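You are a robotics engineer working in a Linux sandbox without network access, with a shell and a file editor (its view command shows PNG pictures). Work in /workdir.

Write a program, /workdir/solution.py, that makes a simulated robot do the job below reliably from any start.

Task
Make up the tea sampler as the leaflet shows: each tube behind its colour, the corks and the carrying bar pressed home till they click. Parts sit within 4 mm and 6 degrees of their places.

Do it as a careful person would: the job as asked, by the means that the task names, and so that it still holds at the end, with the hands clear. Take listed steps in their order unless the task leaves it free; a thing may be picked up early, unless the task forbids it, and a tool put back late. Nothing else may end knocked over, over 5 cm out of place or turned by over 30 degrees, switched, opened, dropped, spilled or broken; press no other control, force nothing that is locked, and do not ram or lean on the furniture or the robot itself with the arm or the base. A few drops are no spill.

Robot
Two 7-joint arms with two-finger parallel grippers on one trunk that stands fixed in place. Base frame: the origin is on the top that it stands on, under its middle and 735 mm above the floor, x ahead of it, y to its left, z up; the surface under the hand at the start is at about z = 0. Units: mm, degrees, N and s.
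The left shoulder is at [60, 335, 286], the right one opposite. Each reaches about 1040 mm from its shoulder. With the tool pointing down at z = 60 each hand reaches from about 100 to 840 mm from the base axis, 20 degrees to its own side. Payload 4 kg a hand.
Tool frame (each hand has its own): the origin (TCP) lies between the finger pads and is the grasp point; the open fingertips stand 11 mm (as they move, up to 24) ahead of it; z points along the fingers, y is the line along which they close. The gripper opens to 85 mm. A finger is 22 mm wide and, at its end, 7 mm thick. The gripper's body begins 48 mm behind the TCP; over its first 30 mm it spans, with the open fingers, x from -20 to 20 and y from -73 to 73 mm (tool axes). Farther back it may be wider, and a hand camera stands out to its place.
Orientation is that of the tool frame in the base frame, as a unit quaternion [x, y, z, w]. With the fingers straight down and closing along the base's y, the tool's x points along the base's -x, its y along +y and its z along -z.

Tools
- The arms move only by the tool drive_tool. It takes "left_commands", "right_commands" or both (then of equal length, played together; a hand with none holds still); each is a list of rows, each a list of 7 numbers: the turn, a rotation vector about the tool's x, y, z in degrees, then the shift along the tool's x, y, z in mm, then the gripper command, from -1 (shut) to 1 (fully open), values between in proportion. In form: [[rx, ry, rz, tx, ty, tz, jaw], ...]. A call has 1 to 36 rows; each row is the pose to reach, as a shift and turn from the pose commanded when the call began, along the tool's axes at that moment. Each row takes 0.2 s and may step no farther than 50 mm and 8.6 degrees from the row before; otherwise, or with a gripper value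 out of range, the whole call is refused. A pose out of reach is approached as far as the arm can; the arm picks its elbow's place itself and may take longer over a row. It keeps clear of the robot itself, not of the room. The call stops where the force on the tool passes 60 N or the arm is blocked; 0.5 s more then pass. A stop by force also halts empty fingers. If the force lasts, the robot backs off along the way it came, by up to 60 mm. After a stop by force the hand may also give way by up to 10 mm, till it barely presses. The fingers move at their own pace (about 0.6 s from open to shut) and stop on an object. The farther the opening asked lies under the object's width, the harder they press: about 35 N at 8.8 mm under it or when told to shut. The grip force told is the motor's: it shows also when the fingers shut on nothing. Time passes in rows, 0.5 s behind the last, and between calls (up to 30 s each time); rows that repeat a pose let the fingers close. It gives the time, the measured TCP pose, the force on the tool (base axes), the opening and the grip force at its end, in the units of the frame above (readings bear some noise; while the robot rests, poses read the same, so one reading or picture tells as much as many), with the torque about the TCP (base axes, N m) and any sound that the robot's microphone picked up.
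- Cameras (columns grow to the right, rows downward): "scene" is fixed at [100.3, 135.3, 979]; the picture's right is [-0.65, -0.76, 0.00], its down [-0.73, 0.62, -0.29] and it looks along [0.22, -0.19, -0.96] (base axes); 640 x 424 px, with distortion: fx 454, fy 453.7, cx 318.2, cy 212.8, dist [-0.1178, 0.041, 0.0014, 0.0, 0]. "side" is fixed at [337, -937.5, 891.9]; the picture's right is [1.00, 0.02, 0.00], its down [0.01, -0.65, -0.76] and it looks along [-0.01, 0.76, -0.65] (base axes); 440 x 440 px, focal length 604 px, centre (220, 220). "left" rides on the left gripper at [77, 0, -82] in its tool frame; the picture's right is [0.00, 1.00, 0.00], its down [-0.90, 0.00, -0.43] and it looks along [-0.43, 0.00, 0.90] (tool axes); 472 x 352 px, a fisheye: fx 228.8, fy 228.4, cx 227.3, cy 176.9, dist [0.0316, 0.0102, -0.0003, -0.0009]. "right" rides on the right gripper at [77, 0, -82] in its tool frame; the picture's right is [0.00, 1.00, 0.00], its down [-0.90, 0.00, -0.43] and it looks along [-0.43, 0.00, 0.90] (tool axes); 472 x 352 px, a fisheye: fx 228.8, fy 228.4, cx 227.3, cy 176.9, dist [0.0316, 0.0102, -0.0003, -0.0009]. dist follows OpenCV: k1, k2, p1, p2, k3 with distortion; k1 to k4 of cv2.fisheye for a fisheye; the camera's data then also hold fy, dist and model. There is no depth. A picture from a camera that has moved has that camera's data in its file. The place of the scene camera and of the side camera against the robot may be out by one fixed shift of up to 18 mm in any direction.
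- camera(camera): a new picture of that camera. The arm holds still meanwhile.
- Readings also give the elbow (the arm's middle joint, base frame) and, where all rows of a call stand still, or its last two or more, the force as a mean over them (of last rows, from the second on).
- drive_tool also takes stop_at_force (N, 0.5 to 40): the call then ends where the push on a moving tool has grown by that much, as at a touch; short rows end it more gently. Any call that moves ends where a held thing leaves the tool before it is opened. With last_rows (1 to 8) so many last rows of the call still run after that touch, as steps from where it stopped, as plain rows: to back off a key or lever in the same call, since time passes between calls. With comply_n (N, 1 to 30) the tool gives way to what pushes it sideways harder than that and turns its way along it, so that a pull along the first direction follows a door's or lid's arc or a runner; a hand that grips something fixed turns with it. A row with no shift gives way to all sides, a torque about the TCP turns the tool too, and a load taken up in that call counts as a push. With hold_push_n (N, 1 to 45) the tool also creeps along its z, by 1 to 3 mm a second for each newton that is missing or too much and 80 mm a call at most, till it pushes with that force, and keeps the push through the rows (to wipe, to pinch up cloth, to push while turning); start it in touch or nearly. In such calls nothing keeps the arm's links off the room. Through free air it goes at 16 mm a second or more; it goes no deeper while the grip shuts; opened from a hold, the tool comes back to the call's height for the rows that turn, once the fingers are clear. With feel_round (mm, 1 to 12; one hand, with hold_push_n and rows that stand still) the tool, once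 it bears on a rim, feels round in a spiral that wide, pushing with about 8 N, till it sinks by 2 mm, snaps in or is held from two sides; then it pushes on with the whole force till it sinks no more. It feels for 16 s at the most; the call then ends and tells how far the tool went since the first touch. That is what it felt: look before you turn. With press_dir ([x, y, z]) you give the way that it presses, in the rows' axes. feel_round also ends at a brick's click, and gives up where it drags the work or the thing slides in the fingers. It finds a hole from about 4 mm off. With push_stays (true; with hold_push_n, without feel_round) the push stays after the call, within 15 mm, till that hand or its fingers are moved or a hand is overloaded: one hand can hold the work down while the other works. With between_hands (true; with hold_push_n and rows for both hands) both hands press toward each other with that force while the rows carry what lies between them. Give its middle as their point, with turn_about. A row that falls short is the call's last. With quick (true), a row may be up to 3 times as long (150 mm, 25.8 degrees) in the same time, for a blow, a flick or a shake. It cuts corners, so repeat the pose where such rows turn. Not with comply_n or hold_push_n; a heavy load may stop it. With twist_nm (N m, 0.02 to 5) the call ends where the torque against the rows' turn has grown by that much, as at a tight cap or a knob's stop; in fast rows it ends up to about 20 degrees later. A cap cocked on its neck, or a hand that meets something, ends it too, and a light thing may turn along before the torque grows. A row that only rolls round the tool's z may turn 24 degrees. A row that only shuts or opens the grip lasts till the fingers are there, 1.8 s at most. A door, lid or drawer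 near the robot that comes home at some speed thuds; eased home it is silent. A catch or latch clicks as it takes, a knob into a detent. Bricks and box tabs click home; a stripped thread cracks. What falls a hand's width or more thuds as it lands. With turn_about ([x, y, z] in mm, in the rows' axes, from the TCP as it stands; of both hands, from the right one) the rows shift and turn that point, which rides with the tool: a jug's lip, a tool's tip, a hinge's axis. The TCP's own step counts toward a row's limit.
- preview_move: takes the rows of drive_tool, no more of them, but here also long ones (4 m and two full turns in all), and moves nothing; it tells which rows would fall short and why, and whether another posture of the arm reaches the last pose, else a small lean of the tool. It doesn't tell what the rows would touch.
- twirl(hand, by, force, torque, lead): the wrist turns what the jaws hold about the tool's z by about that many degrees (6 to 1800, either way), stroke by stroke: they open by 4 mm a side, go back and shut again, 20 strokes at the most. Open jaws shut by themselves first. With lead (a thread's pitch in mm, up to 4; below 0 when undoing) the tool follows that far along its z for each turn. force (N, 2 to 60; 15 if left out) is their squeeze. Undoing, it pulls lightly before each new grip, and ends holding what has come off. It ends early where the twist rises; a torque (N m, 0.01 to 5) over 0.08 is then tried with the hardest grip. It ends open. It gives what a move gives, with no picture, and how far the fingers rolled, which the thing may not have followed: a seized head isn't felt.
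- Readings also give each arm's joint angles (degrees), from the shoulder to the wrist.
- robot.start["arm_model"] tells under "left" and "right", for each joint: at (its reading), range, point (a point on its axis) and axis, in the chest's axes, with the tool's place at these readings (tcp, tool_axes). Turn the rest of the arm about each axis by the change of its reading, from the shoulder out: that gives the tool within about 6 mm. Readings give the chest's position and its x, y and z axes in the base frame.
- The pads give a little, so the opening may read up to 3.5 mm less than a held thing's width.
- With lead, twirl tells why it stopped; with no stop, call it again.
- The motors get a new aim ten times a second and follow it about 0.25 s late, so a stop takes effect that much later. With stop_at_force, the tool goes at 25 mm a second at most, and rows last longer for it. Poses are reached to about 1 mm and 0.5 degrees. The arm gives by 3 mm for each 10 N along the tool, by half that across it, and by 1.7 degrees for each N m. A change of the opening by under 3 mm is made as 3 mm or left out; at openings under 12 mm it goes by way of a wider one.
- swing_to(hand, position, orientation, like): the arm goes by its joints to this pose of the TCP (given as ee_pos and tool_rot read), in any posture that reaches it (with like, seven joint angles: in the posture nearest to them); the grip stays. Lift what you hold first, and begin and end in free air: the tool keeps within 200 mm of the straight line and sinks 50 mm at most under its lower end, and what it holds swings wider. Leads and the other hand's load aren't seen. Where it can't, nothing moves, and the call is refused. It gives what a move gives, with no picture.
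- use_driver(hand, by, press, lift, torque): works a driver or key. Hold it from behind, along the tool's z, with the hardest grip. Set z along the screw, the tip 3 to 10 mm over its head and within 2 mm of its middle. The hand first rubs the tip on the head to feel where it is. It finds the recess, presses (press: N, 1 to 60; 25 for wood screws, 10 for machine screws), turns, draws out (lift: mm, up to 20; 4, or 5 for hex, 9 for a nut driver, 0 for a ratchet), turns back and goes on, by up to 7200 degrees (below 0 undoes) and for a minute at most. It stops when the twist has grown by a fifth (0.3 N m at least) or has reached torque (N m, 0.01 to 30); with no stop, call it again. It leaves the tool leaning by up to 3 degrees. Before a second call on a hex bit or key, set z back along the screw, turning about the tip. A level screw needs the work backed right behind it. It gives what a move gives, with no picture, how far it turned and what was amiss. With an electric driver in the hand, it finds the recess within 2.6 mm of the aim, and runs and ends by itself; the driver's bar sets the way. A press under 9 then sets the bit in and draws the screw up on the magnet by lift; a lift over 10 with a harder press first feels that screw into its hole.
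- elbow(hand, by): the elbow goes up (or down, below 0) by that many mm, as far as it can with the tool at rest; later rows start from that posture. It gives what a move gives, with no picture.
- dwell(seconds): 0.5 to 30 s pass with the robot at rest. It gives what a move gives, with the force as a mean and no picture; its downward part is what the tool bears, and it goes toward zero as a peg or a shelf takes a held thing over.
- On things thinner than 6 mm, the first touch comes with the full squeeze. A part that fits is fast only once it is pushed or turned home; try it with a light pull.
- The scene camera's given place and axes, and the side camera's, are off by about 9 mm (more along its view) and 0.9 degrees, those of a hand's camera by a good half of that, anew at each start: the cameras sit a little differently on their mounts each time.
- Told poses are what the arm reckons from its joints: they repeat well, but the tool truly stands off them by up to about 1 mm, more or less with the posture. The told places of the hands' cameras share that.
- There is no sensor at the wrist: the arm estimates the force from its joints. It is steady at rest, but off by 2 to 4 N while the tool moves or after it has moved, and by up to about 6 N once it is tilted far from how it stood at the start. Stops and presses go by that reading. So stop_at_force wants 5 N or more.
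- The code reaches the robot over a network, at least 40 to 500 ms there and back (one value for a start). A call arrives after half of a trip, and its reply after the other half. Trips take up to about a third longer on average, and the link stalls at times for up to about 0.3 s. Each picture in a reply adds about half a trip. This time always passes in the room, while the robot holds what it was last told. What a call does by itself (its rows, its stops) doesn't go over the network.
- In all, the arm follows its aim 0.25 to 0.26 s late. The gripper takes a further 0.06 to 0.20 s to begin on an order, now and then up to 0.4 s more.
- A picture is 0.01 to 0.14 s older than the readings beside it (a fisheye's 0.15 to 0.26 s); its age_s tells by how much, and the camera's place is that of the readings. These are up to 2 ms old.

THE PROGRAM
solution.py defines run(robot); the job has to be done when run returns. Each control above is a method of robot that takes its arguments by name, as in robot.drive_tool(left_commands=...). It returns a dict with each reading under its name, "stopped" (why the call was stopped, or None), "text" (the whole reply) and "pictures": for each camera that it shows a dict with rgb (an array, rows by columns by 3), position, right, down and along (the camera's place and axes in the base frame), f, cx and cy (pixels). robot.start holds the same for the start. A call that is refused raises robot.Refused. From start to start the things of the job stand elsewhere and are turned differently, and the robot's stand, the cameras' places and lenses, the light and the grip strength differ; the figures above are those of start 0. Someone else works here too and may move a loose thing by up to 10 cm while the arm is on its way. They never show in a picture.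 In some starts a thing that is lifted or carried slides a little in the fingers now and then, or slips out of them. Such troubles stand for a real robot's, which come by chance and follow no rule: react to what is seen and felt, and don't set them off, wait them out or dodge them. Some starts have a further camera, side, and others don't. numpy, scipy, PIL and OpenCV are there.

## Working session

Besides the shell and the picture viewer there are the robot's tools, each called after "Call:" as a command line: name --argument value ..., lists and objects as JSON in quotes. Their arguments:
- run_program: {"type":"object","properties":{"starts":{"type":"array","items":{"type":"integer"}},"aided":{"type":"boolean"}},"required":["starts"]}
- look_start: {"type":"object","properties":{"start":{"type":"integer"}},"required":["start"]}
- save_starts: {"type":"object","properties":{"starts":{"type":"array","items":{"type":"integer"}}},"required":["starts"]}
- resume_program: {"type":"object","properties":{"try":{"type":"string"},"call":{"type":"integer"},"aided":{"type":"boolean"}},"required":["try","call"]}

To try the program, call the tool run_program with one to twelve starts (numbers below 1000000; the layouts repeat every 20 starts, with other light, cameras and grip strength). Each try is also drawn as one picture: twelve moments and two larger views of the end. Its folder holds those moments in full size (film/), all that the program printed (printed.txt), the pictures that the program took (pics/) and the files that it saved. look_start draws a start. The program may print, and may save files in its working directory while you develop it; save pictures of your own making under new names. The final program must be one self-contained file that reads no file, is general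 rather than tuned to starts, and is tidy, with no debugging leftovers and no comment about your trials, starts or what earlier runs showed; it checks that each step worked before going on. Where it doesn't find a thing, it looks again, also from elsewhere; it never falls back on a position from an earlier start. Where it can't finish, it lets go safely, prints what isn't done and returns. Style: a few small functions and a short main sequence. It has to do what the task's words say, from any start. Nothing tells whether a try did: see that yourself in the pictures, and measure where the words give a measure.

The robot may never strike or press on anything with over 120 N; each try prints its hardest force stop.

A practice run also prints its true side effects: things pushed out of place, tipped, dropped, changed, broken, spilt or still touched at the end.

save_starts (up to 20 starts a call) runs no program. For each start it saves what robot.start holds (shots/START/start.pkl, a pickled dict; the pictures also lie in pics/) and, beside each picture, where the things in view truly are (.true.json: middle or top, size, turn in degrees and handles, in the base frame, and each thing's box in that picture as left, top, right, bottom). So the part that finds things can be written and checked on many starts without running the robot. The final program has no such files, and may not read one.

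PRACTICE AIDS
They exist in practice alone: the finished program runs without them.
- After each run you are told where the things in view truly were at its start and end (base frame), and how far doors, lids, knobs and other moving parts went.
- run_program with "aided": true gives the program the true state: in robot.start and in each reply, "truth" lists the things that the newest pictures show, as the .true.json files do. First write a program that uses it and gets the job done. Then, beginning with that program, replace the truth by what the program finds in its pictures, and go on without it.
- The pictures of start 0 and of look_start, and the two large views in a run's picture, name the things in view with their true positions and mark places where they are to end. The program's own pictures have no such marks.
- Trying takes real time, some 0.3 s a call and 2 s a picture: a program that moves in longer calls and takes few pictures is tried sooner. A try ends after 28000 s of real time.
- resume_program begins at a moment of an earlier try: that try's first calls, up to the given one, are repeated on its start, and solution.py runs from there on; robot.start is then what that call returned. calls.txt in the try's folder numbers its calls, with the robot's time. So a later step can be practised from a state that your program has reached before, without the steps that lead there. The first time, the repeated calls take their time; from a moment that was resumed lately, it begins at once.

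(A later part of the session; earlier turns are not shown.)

View /workdir/v/m1.png

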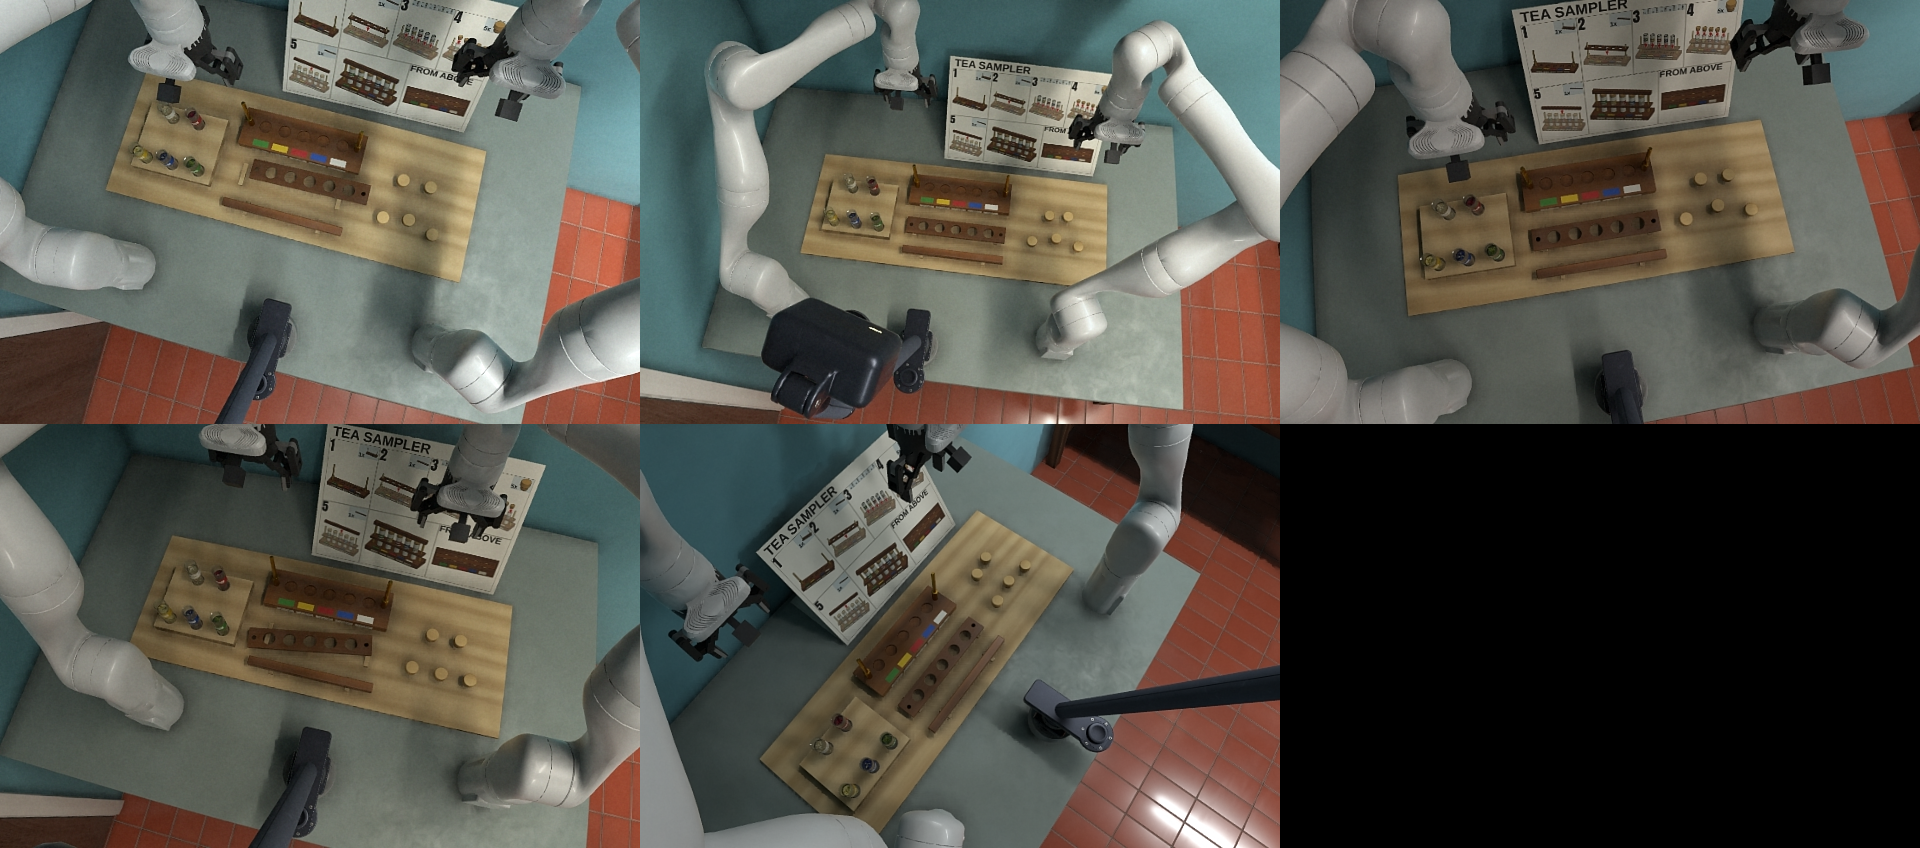

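View /workdir/v/m2.png

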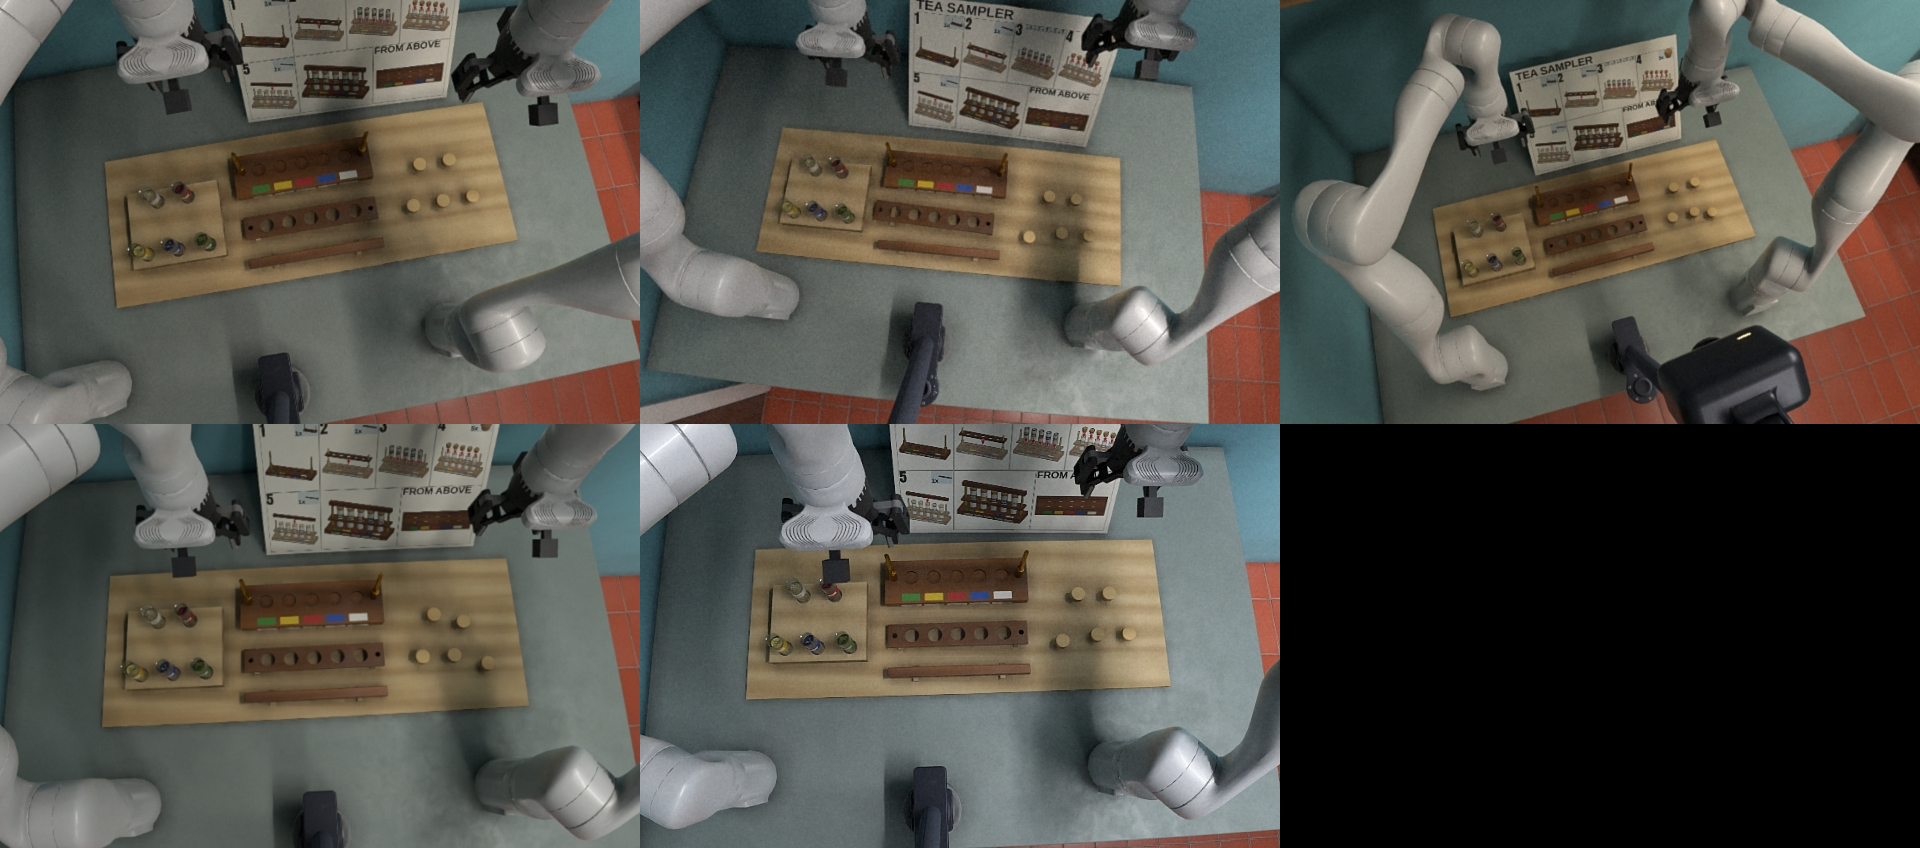

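View /workdir/v/m3.png

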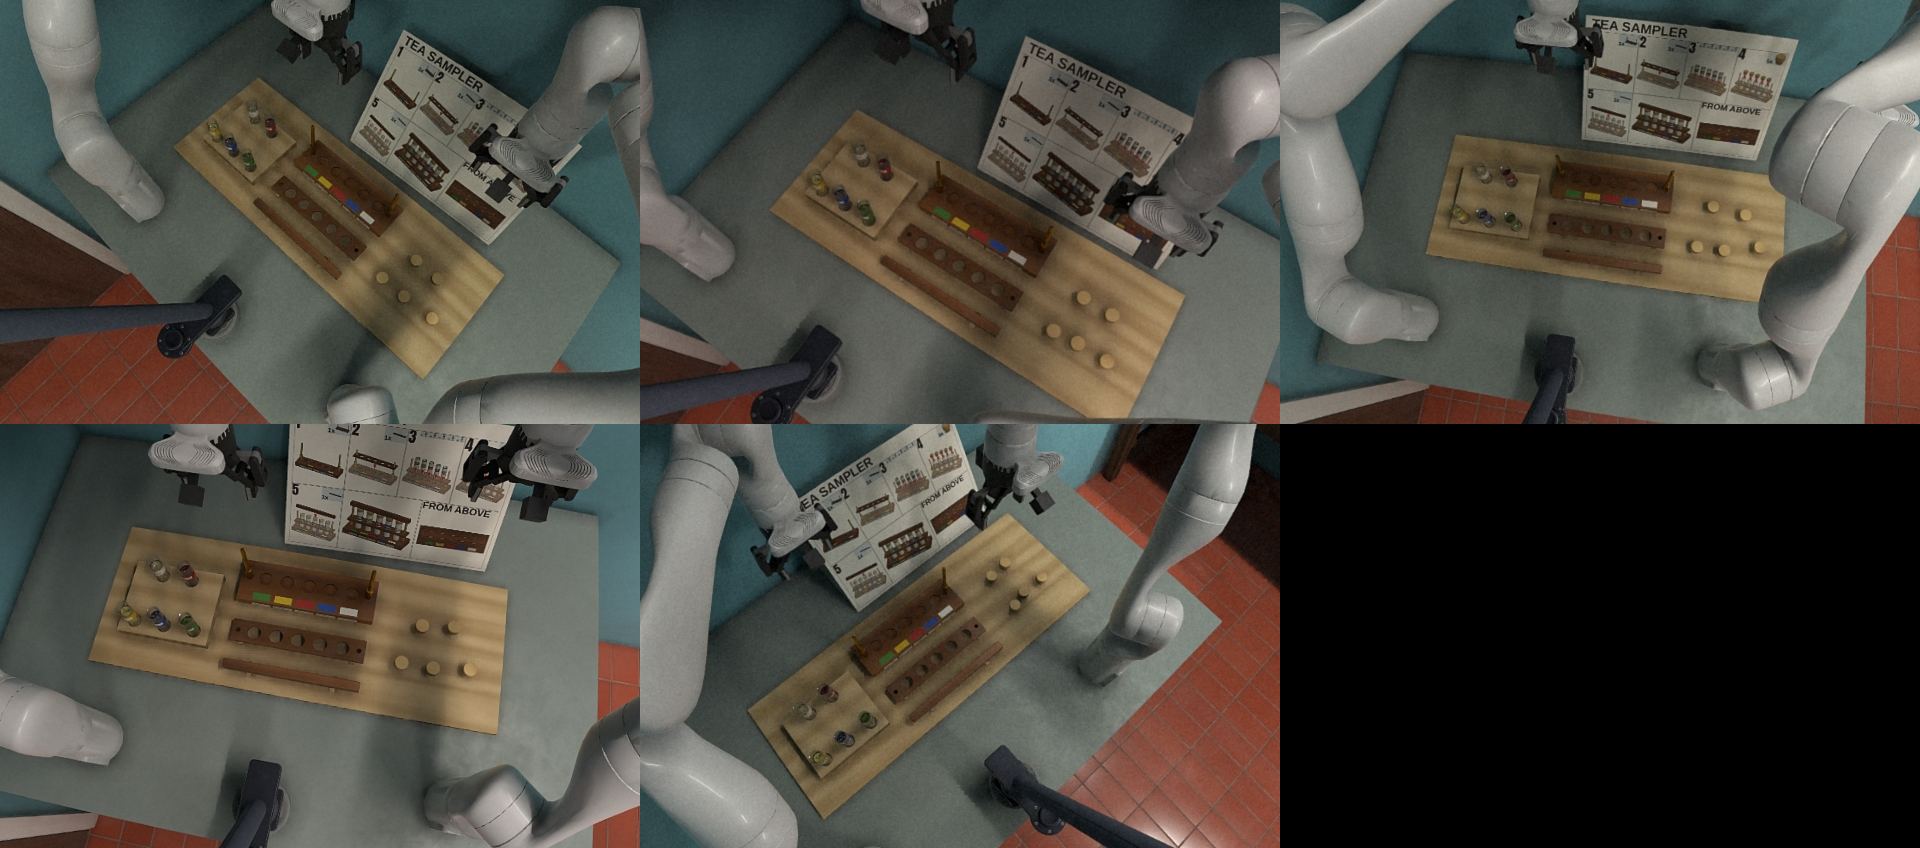

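Call:
look_start --start 5

```text
time_s: 0.0
left_ee_pos: [409.5, 208.5, 278.3]
left_tool_rot: [0.001, 1.0, 0.001, 0.001]
left_contact_force: [0.0, 0.0, 0.0]
left_wrist_torque: [0.0, 0.0, 0.0]
left_grip_width: 85.2
left_gripper_force: 0.0
left_joint angles: [-6.9, 12.8, -31.8, 99.7, 7.3, 69.5, 153.3]
left_elbow: [148.7, 347.1, 697.0]
right_ee_pos: [483.4, -248.3, 327.3]
right_tool_rot: [0.001, 1.0, 0.0, 0.001]
right_contact_force: [0.0, 0.0, 0.0]
right_wrist_torque: [0.0, 0.0, 0.0]
right_grip_width: 85.2
right_gripper_force: 0.1
right_joint angles: [-29.2, 29.5, -66.2, 81.4, 26.9, 86.1, 144.1]
right_elbow: [231.9, -437.1, 655.0]
chest position: [0.1, 0.0, 285.8]
chest axes: [[1.0, -0.0004, 0.0], [0.0004, 1.0, 0.0], [0.0, 0.0, 1.0]]
pictures: runs/002_start5/pics/000_scene.png, runs/002_start5/pics/000_right.png, runs/002_start5/pics/000_left.png, runs/002_start5/pics/000_side.png
```

```bash
cd /workdir; cat > base.py <<'E'
import numpy as np, pickle, cv2
from scipy.spatial.transform import Rotation as Rot
DOWN = Rot.from_quat([0,1,0,0])
def ori(yaw=0., pitch=0., roll=0.):
    # pitch>0: fingers swing forward (+x) before yaw
    return Rot.from_euler('z',yaw,degrees=True)*Rot.from_euler('y',-pitch,degrees=True)*Rot.from_euler('x',roll,degrees=True)*DOWN
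class Arm:
    def __init__(s, robot, side, st):
        s.robot=robot; s.side=side; s.st=st; s.jaw=1.
    @property
    def p(s): return np.array(s.st['r'][s.side+'_ee_pos'],float)
    @property
    def R(s): return Rot.from_quat(s.st['r'][s.side+'_tool_rot'])
    def go(s,p,R=None,jaw=None,step=40.,hold=1,**kw):
        p0,R0=s.p,s.R
        R=R0 if R is None else R
        if jaw is not None: s.jaw=jaw
        d=R0.inv().apply(np.array(p,float)-p0); rv=(R0.inv()*R).as_rotvec(degrees=True)
        n=int(max(1,np.ceil(np.linalg.norm(d)/step),np.ceil(np.linalg.norm(rv)/7.5)))
        rows=[[*(rv*k/n),*(d*k/n),s.jaw] for k in range(1,n+1)]
        rows+= [rows[-1]]*hold
        r=s.robot.drive_tool(**{s.side+'_commands':[[float(a) for a in q] for q in rows]},**kw)
        s.st['r']=r
        print(s.side,'go',np.round(p,1),'->',r[s.side+'_ee_pos'],'F',r[s.side+'_contact_force'],'w',r[s.side+'_grip_width'],r['stopped'],'t',r['time_s'],list(r.get('pictures',{})))
        return r
    def snap(s,name,cam=None):
        r=s.robot.camera(camera=cam or s.side)
        p=r['pictures'][cam or s.side]
        pickle.dump(dict(pic=p,p=s.p,q=s.R.as_quat(),truth=r.get('truth')),open(name+'.pkl','wb'))
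        return p
E
cat base.py > solution.py; cat >> solution.py <<'E'
def run(robot):
    st={'r':robot.start}
    L=Arm(robot,'left',st); R=Arm(robot,'right',st)
    print(robot.start.keys())
    r=L.go([350,330,300],ori())
    print(r['text']); print(r.keys())
    for i,(y,x,z) in enumerate([(0,560,230),(-100,560,230),(-200,560,230),(-270,560,230)]):
        R.go([x,y,z+20],ori(0,25)); R.snap(f'leaf{i}')
    for i,(y,x,z) in enumerate([(0,510,180),(-130,510,170),(-250,510,170)]):
        R.go([x,y,z+20],ori(0,25)); R.snap(f'leafb{i}')
    R.go([400,-4,250],ori()); R.snap('a0')
    R.go([440,-4,190],ori()); R.snap('a1')
    R.go([320,-4,190],ori()); R.snap('a2')
    R.go([300,-4,100],ori()); R.snap('a3')
    R.go([300,-100,80],ori()); R.snap('a4')
    R.go([320,-264,120],ori()); R.snap('a5')
    R.go([320,-264,60],ori()); R.snap('a6')
    R.go([320,-264,250],ori())
    L.go([380,256,200],ori()); L.snap('b0')
    L.go([310,256,150],ori()); L.snap('b1')
    L.go([291,196,135],ori()); L.snap('b2')
    r=robot.camera(camera='scene'); print(r['text'])
E
```

```text
(no output)
```

Call:
run_program --starts '[0]' --aided true

```text
start 0: the program ran to its end; ended at 41 s after 37 calls; force stops 0; side effects: none; picture: runs/003_start0/film.png
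truly, at the start (base frame, mm): hole plate middle [311.0, -4.0, 21.0], turned -90.0 degrees; green tea tube middle [291.0, 196.0, 57.0], turned -90.0 degrees; yellow tea tube middle [291.0, 316.0, 57.0], turned -90.0 degrees; red tea tube middle [391.0, 226.0, 57.0], turned -90.0 degrees; blue tea tube middle [291.0, 256.0, 57.0], turned -90.0 degrees; white tea tube middle [391.0, 286.0, 57.0], turned -90.0 degrees; cork middle [297.0, -191.0, 22.0], turned 29.0 degrees; cork middle [301.0, -264.0, 22.0], turned -90.0 degrees; cork middle [301.0, -324.0, 22.0], turned -90.0 degrees; cork middle [381.0, -234.0, 22.0], turned -90.0 degrees; cork middle [381.0, -294.0, 22.0], turned -90.0 degrees; carrying bar middle [241.0, -4.0, 26.0], turned -90.0 degrees; sampler rack middle [413.0, -4.0, 79.0], turned -90.0 degrees; sampler work board middle [351.0, -4.0, 16.0], turned -90.0 degrees; sampler leaflet middle [614.0, -133.0, 133.0], turned -90.0 degrees
truly, at the end (base frame, mm): hole plate middle [311.0, -4.0, 21.0], turned -90.0 degrees; green tea tube middle [291.0, 196.0, 57.0], turned -90.0 degrees; yellow tea tube middle [291.0, 316.0, 57.0], turned -90.0 degrees; red tea tube middle [391.0, 226.0, 57.0], turned -90.0 degrees; blue tea tube middle [291.0, 256.0, 57.0], turned -90.0 degrees; white tea tube middle [391.0, 286.0, 57.0], turned -90.0 degrees; cork middle [297.0, -191.0, 22.0], turned 29.0 degrees; cork middle [301.0, -264.0, 22.0], turned -90.0 degrees; cork middle [301.0, -324.0, 22.0], turned -90.0 degrees; cork middle [381.0, -234.0, 22.0], turned -90.0 degrees; cork middle [381.0, -294.0, 22.0], turned -90.0 degrees; carrying bar middle [241.0, -4.0, 26.0], turned -90.0 degrees; sampler work board middle [351.0, -4.0, 16.0], turned -90.0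 degrees; sampler rack middle [413.0, -4.0, 79.0], turned -90.0 degrees; sampler leaflet middle [614.0, -133.0, 133.0], turned -90.0 degrees
l_rot: [0.001, 1.0, 0.001, 0.0]
right_contact_force: [0.0, 0.0, -0.1]
right_wrist_torque: [0.0, 0.01, -0.04]
right_grip_width: 85.2
right_gripper_force: 0.1
right_joint angles: [-32.4, 21.1, -72.7, 88.1, 20.1, 85.6, 139.1]
right_elbow: [177.9, -416.0, 681.0]
left joints allow a turn about the tool's z of: [80.0, -350.0]
chest position: [0.0, -0.1, 285.8]
chest axes: [[1.0, 0.0, 0.0], [0.0, 1.0, 0.0], [0.0, 0.0, 1.0]]
dict_keys(['stopped', 'text', 'time_s', 'left_ee_pos', 'left_tool_rot', 'left_contact_force', 'left_wrist_torque', 'left_grip_width', 'left_gripper_force', 'left_joint angles', 'left_elbow', 'right_ee_pos', 'right_tool_rot', 'right_contact_force', 'right_wrist_torque', 'right_grip_width', 'right_gripper_force', 'right_joint angles', 'right_elbow', "left joints allow a turn about the tool's z of", 'chest position', 'chest axes', 'truth', 'pictures'])
right go [560   0 250] -> [559.7, 0.0, 249.6] F [1.5, 0.4, -1.3] w 85.2 None t 5.7 []
right go [ 560 -100  250] -> [560.2, -99.8, 250.4] F [1.9, 1.6, -1.2] w 85.2 None t 7.6 []
right go [ 560 -200  250] -> [559.2, -200.6, 250.2] F [-0.2, 2.6, 0.0] w 85.2 None t 9.4 []
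right go [ 560 -270  250] -> [559.8, -269.5, 250.1] F [0.3, 3.7, -0.8] w 85.2 None t 11.1 []
right go [510   0 200] -> [510.8, 0.3, 199.6] F [2.1, 1.4, -0.6] w 85.2 None t 13.9 []
right go [ 510 -130  190] -> [510.4, -130.7, 189.8] F [0.2, 2.3, -0.5] w 85.2 None t 16.0 []
right go [ 510 -250  190] -> [510.3, -249.2, 190.5] F [1.2, 1.2, 0.8] w 85.2 None t 17.8 []
right go [400  -4 250] -> [398.9, -4.8, 249.4] F [2.3, 0.0, 0.4] w 85.2 None t 20.4 []
right go [440  -4 190] -> [440.4, -3.6, 189.2] F [-0.4, 0.5, 0.1] w 85.2 None t 22.1 []
right go [320  -4 190] -> [319.5, -4.3, 190.8] F [2.5, 1.6, -1.2] w 85.2 None t 24.2 []
right go [300  -4 100] -> [300.3, -3.4, 99.6] F [1.6, -0.1, -0.3] w 85.2 None t 26.0 []
right go [ 300 -100   80] -> [300.4, -100.9, 79.8] F [0.1, 1.5, -0.6] w 85.2 None t 27.9 []
right go [ 320 -264  120] -> [319.4, -264.0, 120.1] F [0.0, 1.8, -1.5] w 85.2 None t 30.3 []
right go [ 320 -264   60] -> [320.2, -263.9, 59.9] F [0.1, -0.3, 0.8] w 85.2 None t 32.0 []
right go [ 320 -264  250] -> [320.5, -263.6, 250.3] F [-0.3, 2.7, -1.2] w 85.2 None t 34.3 []
left go [380 256 200] -> [380.3, 255.6, 200.0] F [0.9, -0.7, 0.0] w 85.2 None t 36.1 []
left go [310 256 150] -> [309.7, 256.2, 150.0] F [1.8, 0.9, 0.0] w 85.2 None t 38.1 []
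left go [291 196 135] -> [290.9, 196.1, 134.7] F [1.4, 0.5, -0.7] w 85.2 None t 39.8 []
taken
```

```bash
cd /workdir; ls runs/003_start0 runs/003_start0/*/ | head -90; head -40 runs/003_start0/printed.txt; cat runs/003_start0/calls.txt | head
```

```text
runs/003_start0:
a0.pkl
a1.pkl
a2.pkl
a3.pkl
a4.pkl
a5.pkl
a6.pkl
b0.pkl
b1.pkl
b2.pkl
calls.txt
film
film.png
leaf0.pkl
leaf1.pkl
leaf2.pkl
leaf3.pkl
leafb0.pkl
leafb1.pkl
leafb2.pkl
pics
printed.txt
solution.py

runs/003_start0/film/:
00_0s.png
01_6s.png
02_11s.png
03_11s.png
04_16s.png
05_22s.png
06_28s.png
07_34s.png
08_40s.png
09_40s.png
10_40s.png
11_41s.png

runs/003_start0/pics/:
000_left.json
000_left.png
000_right.json
000_right.png
000_scene.json
000_scene.png
000_side.json
000_side.png
004_right.json
004_right.png
006_right.json
006_right.png
008_right.json
008_right.png
011_right.json
011_right.png
013_right.json
013_right.png
015_right.json
015_right.png
018_right.json
018_right.png
020_right.json
020_right.png
023_right.json
023_right.png
025_right.json
025_right.png
027_right.json
027_right.png
030_right.json
030_right.png
032_right.json
032_right.png
034_right.json
034_right.png
038_left.json
038_left.png
040_left.json
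040_left.png
043_left.json
043_left.png
044_scene.json
044_scene.png
dict_keys(['stopped', 'text', 'time_s', 'left_ee_pos', 'left_tool_rot', 'left_contact_force', 'left_wrist_torque', 'left_grip_width', 'left_gripper_force', 'left_joint angles', 'left_elbow', 'right_ee_pos', 'right_tool_rot', 'right_contact_force', 'right_wrist_torque', 'right_grip_width', 'right_gripper_force', 'right_joint angles', 'right_elbow', 'chest position', 'chest axes', 'truth', 'pictures', 'arm_model'])
left go [350 330 300] -> [349.5, 330.1, 300.1] F [1.7, -0.6, -0.1] w 85.2 None t 3.4 []
time_s: 3.4
left_ee_pos: [349.5, 330.1, 300.1]
left_tool_rot: [0.0, 1.0, 0.0, 0.0]
left_contact_force: [1.7, -0.6, -0.1]
left_wrist_torque: [0.11, -0.02, -0.02]
left_grip_width: 85.2
left_gripper_force: 0.0
left_joint angles: [-84.6, 4.9, -87.5, 107.7, 5.1, 72.1, 175.6]
left_elbow: [51.1, 360.0, 705.8]
right_ee_pos: [411.3, -206.4, 349.0]
right_tool_rot: [0.001, 1.0, 0.001, 0.0]
right_contact_force: [0.0, 0.0, -0.1]
right_wrist_torque: [0.0, 0.01, -0.04]
right_grip_width: 85.2
right_gripper_force: 0.1
right_joint angles: [-32.4, 21.1, -72.7, 88.1, 20.1, 85.6, 139.1]
right_elbow: [177.9, -416.0, 681.0]
left joints allow a turn about the tool's z of: [80.0, -350.0]
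chest position: [0.0, -0.1, 285.8]
chest axes: [[1.0, 0.0, 0.0], [0.0, 1.0, 0.0], [0.0, 0.0, 1.0]]
dict_keys(['stopped', 'text', 'time_s', 'left_ee_pos', 'left_tool_rot', 'left_contact_force', 'left_wrist_torque', 'left_grip_width', 'left_gripper_force', 'left_joint angles', 'left_elbow', 'right_ee_pos', 'right_tool_rot', 'right_contact_force', 'right_wrist_torque', 'right_grip_width', 'right_gripper_force', 'right_joint angles', 'right_elbow', "left joints allow a turn about the tool's z of", 'chest position', 'chest axes', 'truth', 'pictures'])
right go [560   0 250] -> [559.7, 0.0, 249.6] F [1.5, 0.4, -1.3] w 85.2 None t 5.7 []
right go [ 560 -100  250] -> [560.2, -99.8, 250.4] F [1.9, 1.6, -1.2] w 85.2 None t 7.6 []
right go [ 560 -200  250] -> [559.2, -200.6, 250.2] F [-0.2, 2.6, 0.0] w 85.2 None t 9.4 []
right go [ 560 -270  250] -> [559.8, -269.5, 250.1] F [0.3, 3.7, -0.8] w 85.2 None t 11.1 []
right go [510   0 200] -> [510.8, 0.3, 199.6] F [2.1, 1.4, -0.6] w 85.2 None t 13.9 []
right go [ 510 -130  190] -> [510.4, -130.7, 189.8] F [0.2, 2.3, -0.5] w 85.2 None t 16.0 []
right go [ 510 -250  190] -> [510.3, -249.2, 190.5] F [1.2, 1.2, 0.8] w 85.2 None t 17.8 []
right go [400  -4 250] -> [398.9, -4.8, 249.4] F [2.3, 0.0, 0.4] w 85.2 None t 20.4 []
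right go [440  -4 190] -> [440.4, -3.6, 189.2] F [-0.4, 0.5, 0.1] w 85.2 None t 22.1 []
right go [320  -4 190] -> [319.5, -4.3, 190.8] F [2.5, 1.6, -1.2] w 85.2 None t 24.2 []
right go [300  -4 100] -> [300.3, -3.4, 99.6] F [1.6, -0.1, -0.3] w 85.2 None t 26.0 []
right go [ 300 -100   80] -> [300.4, -100.9, 79.8] F [0.1, 1.5, -0.6] w 85.2 None t 27.9 []
right go [ 320 -264  120] -> [319.4, -264.0, 120.1] F [0.0, 1.8, -1.5] w 85.2 None t 30.3 []
right go [ 320 -264   60] -> [320.2, -263.9, 59.9] F [0.1, -0.3, 0.8] w 85.2 None t 32.0 []
right go [ 320 -264  250] -> [320.5, -263.6, 250.3] F [-0.3, 2.7, -1.2] w 85.2 None t 34.3 []
left go [380 256 200] -> [380.3, 255.6, 200.0] F [0.9, -0.7, 0.0] w 85.2 None t 36.1 []
left go [310 256 150] -> [309.7, 256.2, 150.0] F [1.8, 0.9, 0.0] w 85.2 None t 38.1 []
1 3.4 s drive_tool
2 5.7 s drive_tool
3 6.0 s camera
4 7.6 s drive_tool
5 7.8 s camera
6 9.4 s drive_tool
7 9.6 s camera
8 11.1 s drive_tool
9 11.3 s camera
10 13.9 s drive_tool
```

```bash
cd /workdir; cat > mont.py <<'E'
import sys,pickle,cv2,numpy as np
def load(f):
    if f.endswith('.pkl'):
        d=pickle.load(open(f,'rb')); d=d.get('pic',d); return d['rgb'][:,:,::-1].copy()
    return cv2.imread(f)
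def mont(ims,cols,sc=2,flip=True):
    ims=[cv2.resize(i[::-1,::-1] if flip else i,None,fx=sc,fy=sc,interpolation=cv2.INTER_CUBIC) for i in ims]
    h=max(i.shape[0] for i in ims); w=max(i.shape[1] for i in ims)
    ims=[np.pad(i,((0,h-i.shape[0]),(0,w-i.shape[1]),(0,0))) for i in ims]
    while len(ims)%cols: ims.append(ims[0]*0)
    return np.vstack([np.hstack(ims[k:k+cols]) for k in range(0,len(ims),cols)])
if __name__=='__main__':
    out,cols,sc=sys.argv[1],int(sys.argv[2]),float(sys.argv[3])
    cv2.imwrite(out,mont([load(f) for f in sys.argv[4:]],cols,sc))
E
R=runs/003_start0; python3 mont.py v/l.png 2 2 $R/leaf?.pkl; python3 mont.py v/lb.png 2 2 $R/leafb?.pkl;  python3 mont.py v/a.png 2 2 $R/a[0-3].pkl; python3 mont.py v/b.png 2 2 $R/a[4-6].pkl; python3 mont.py v/c.png 2 2 $R/b?.pkl
```

```text
(no output)
```

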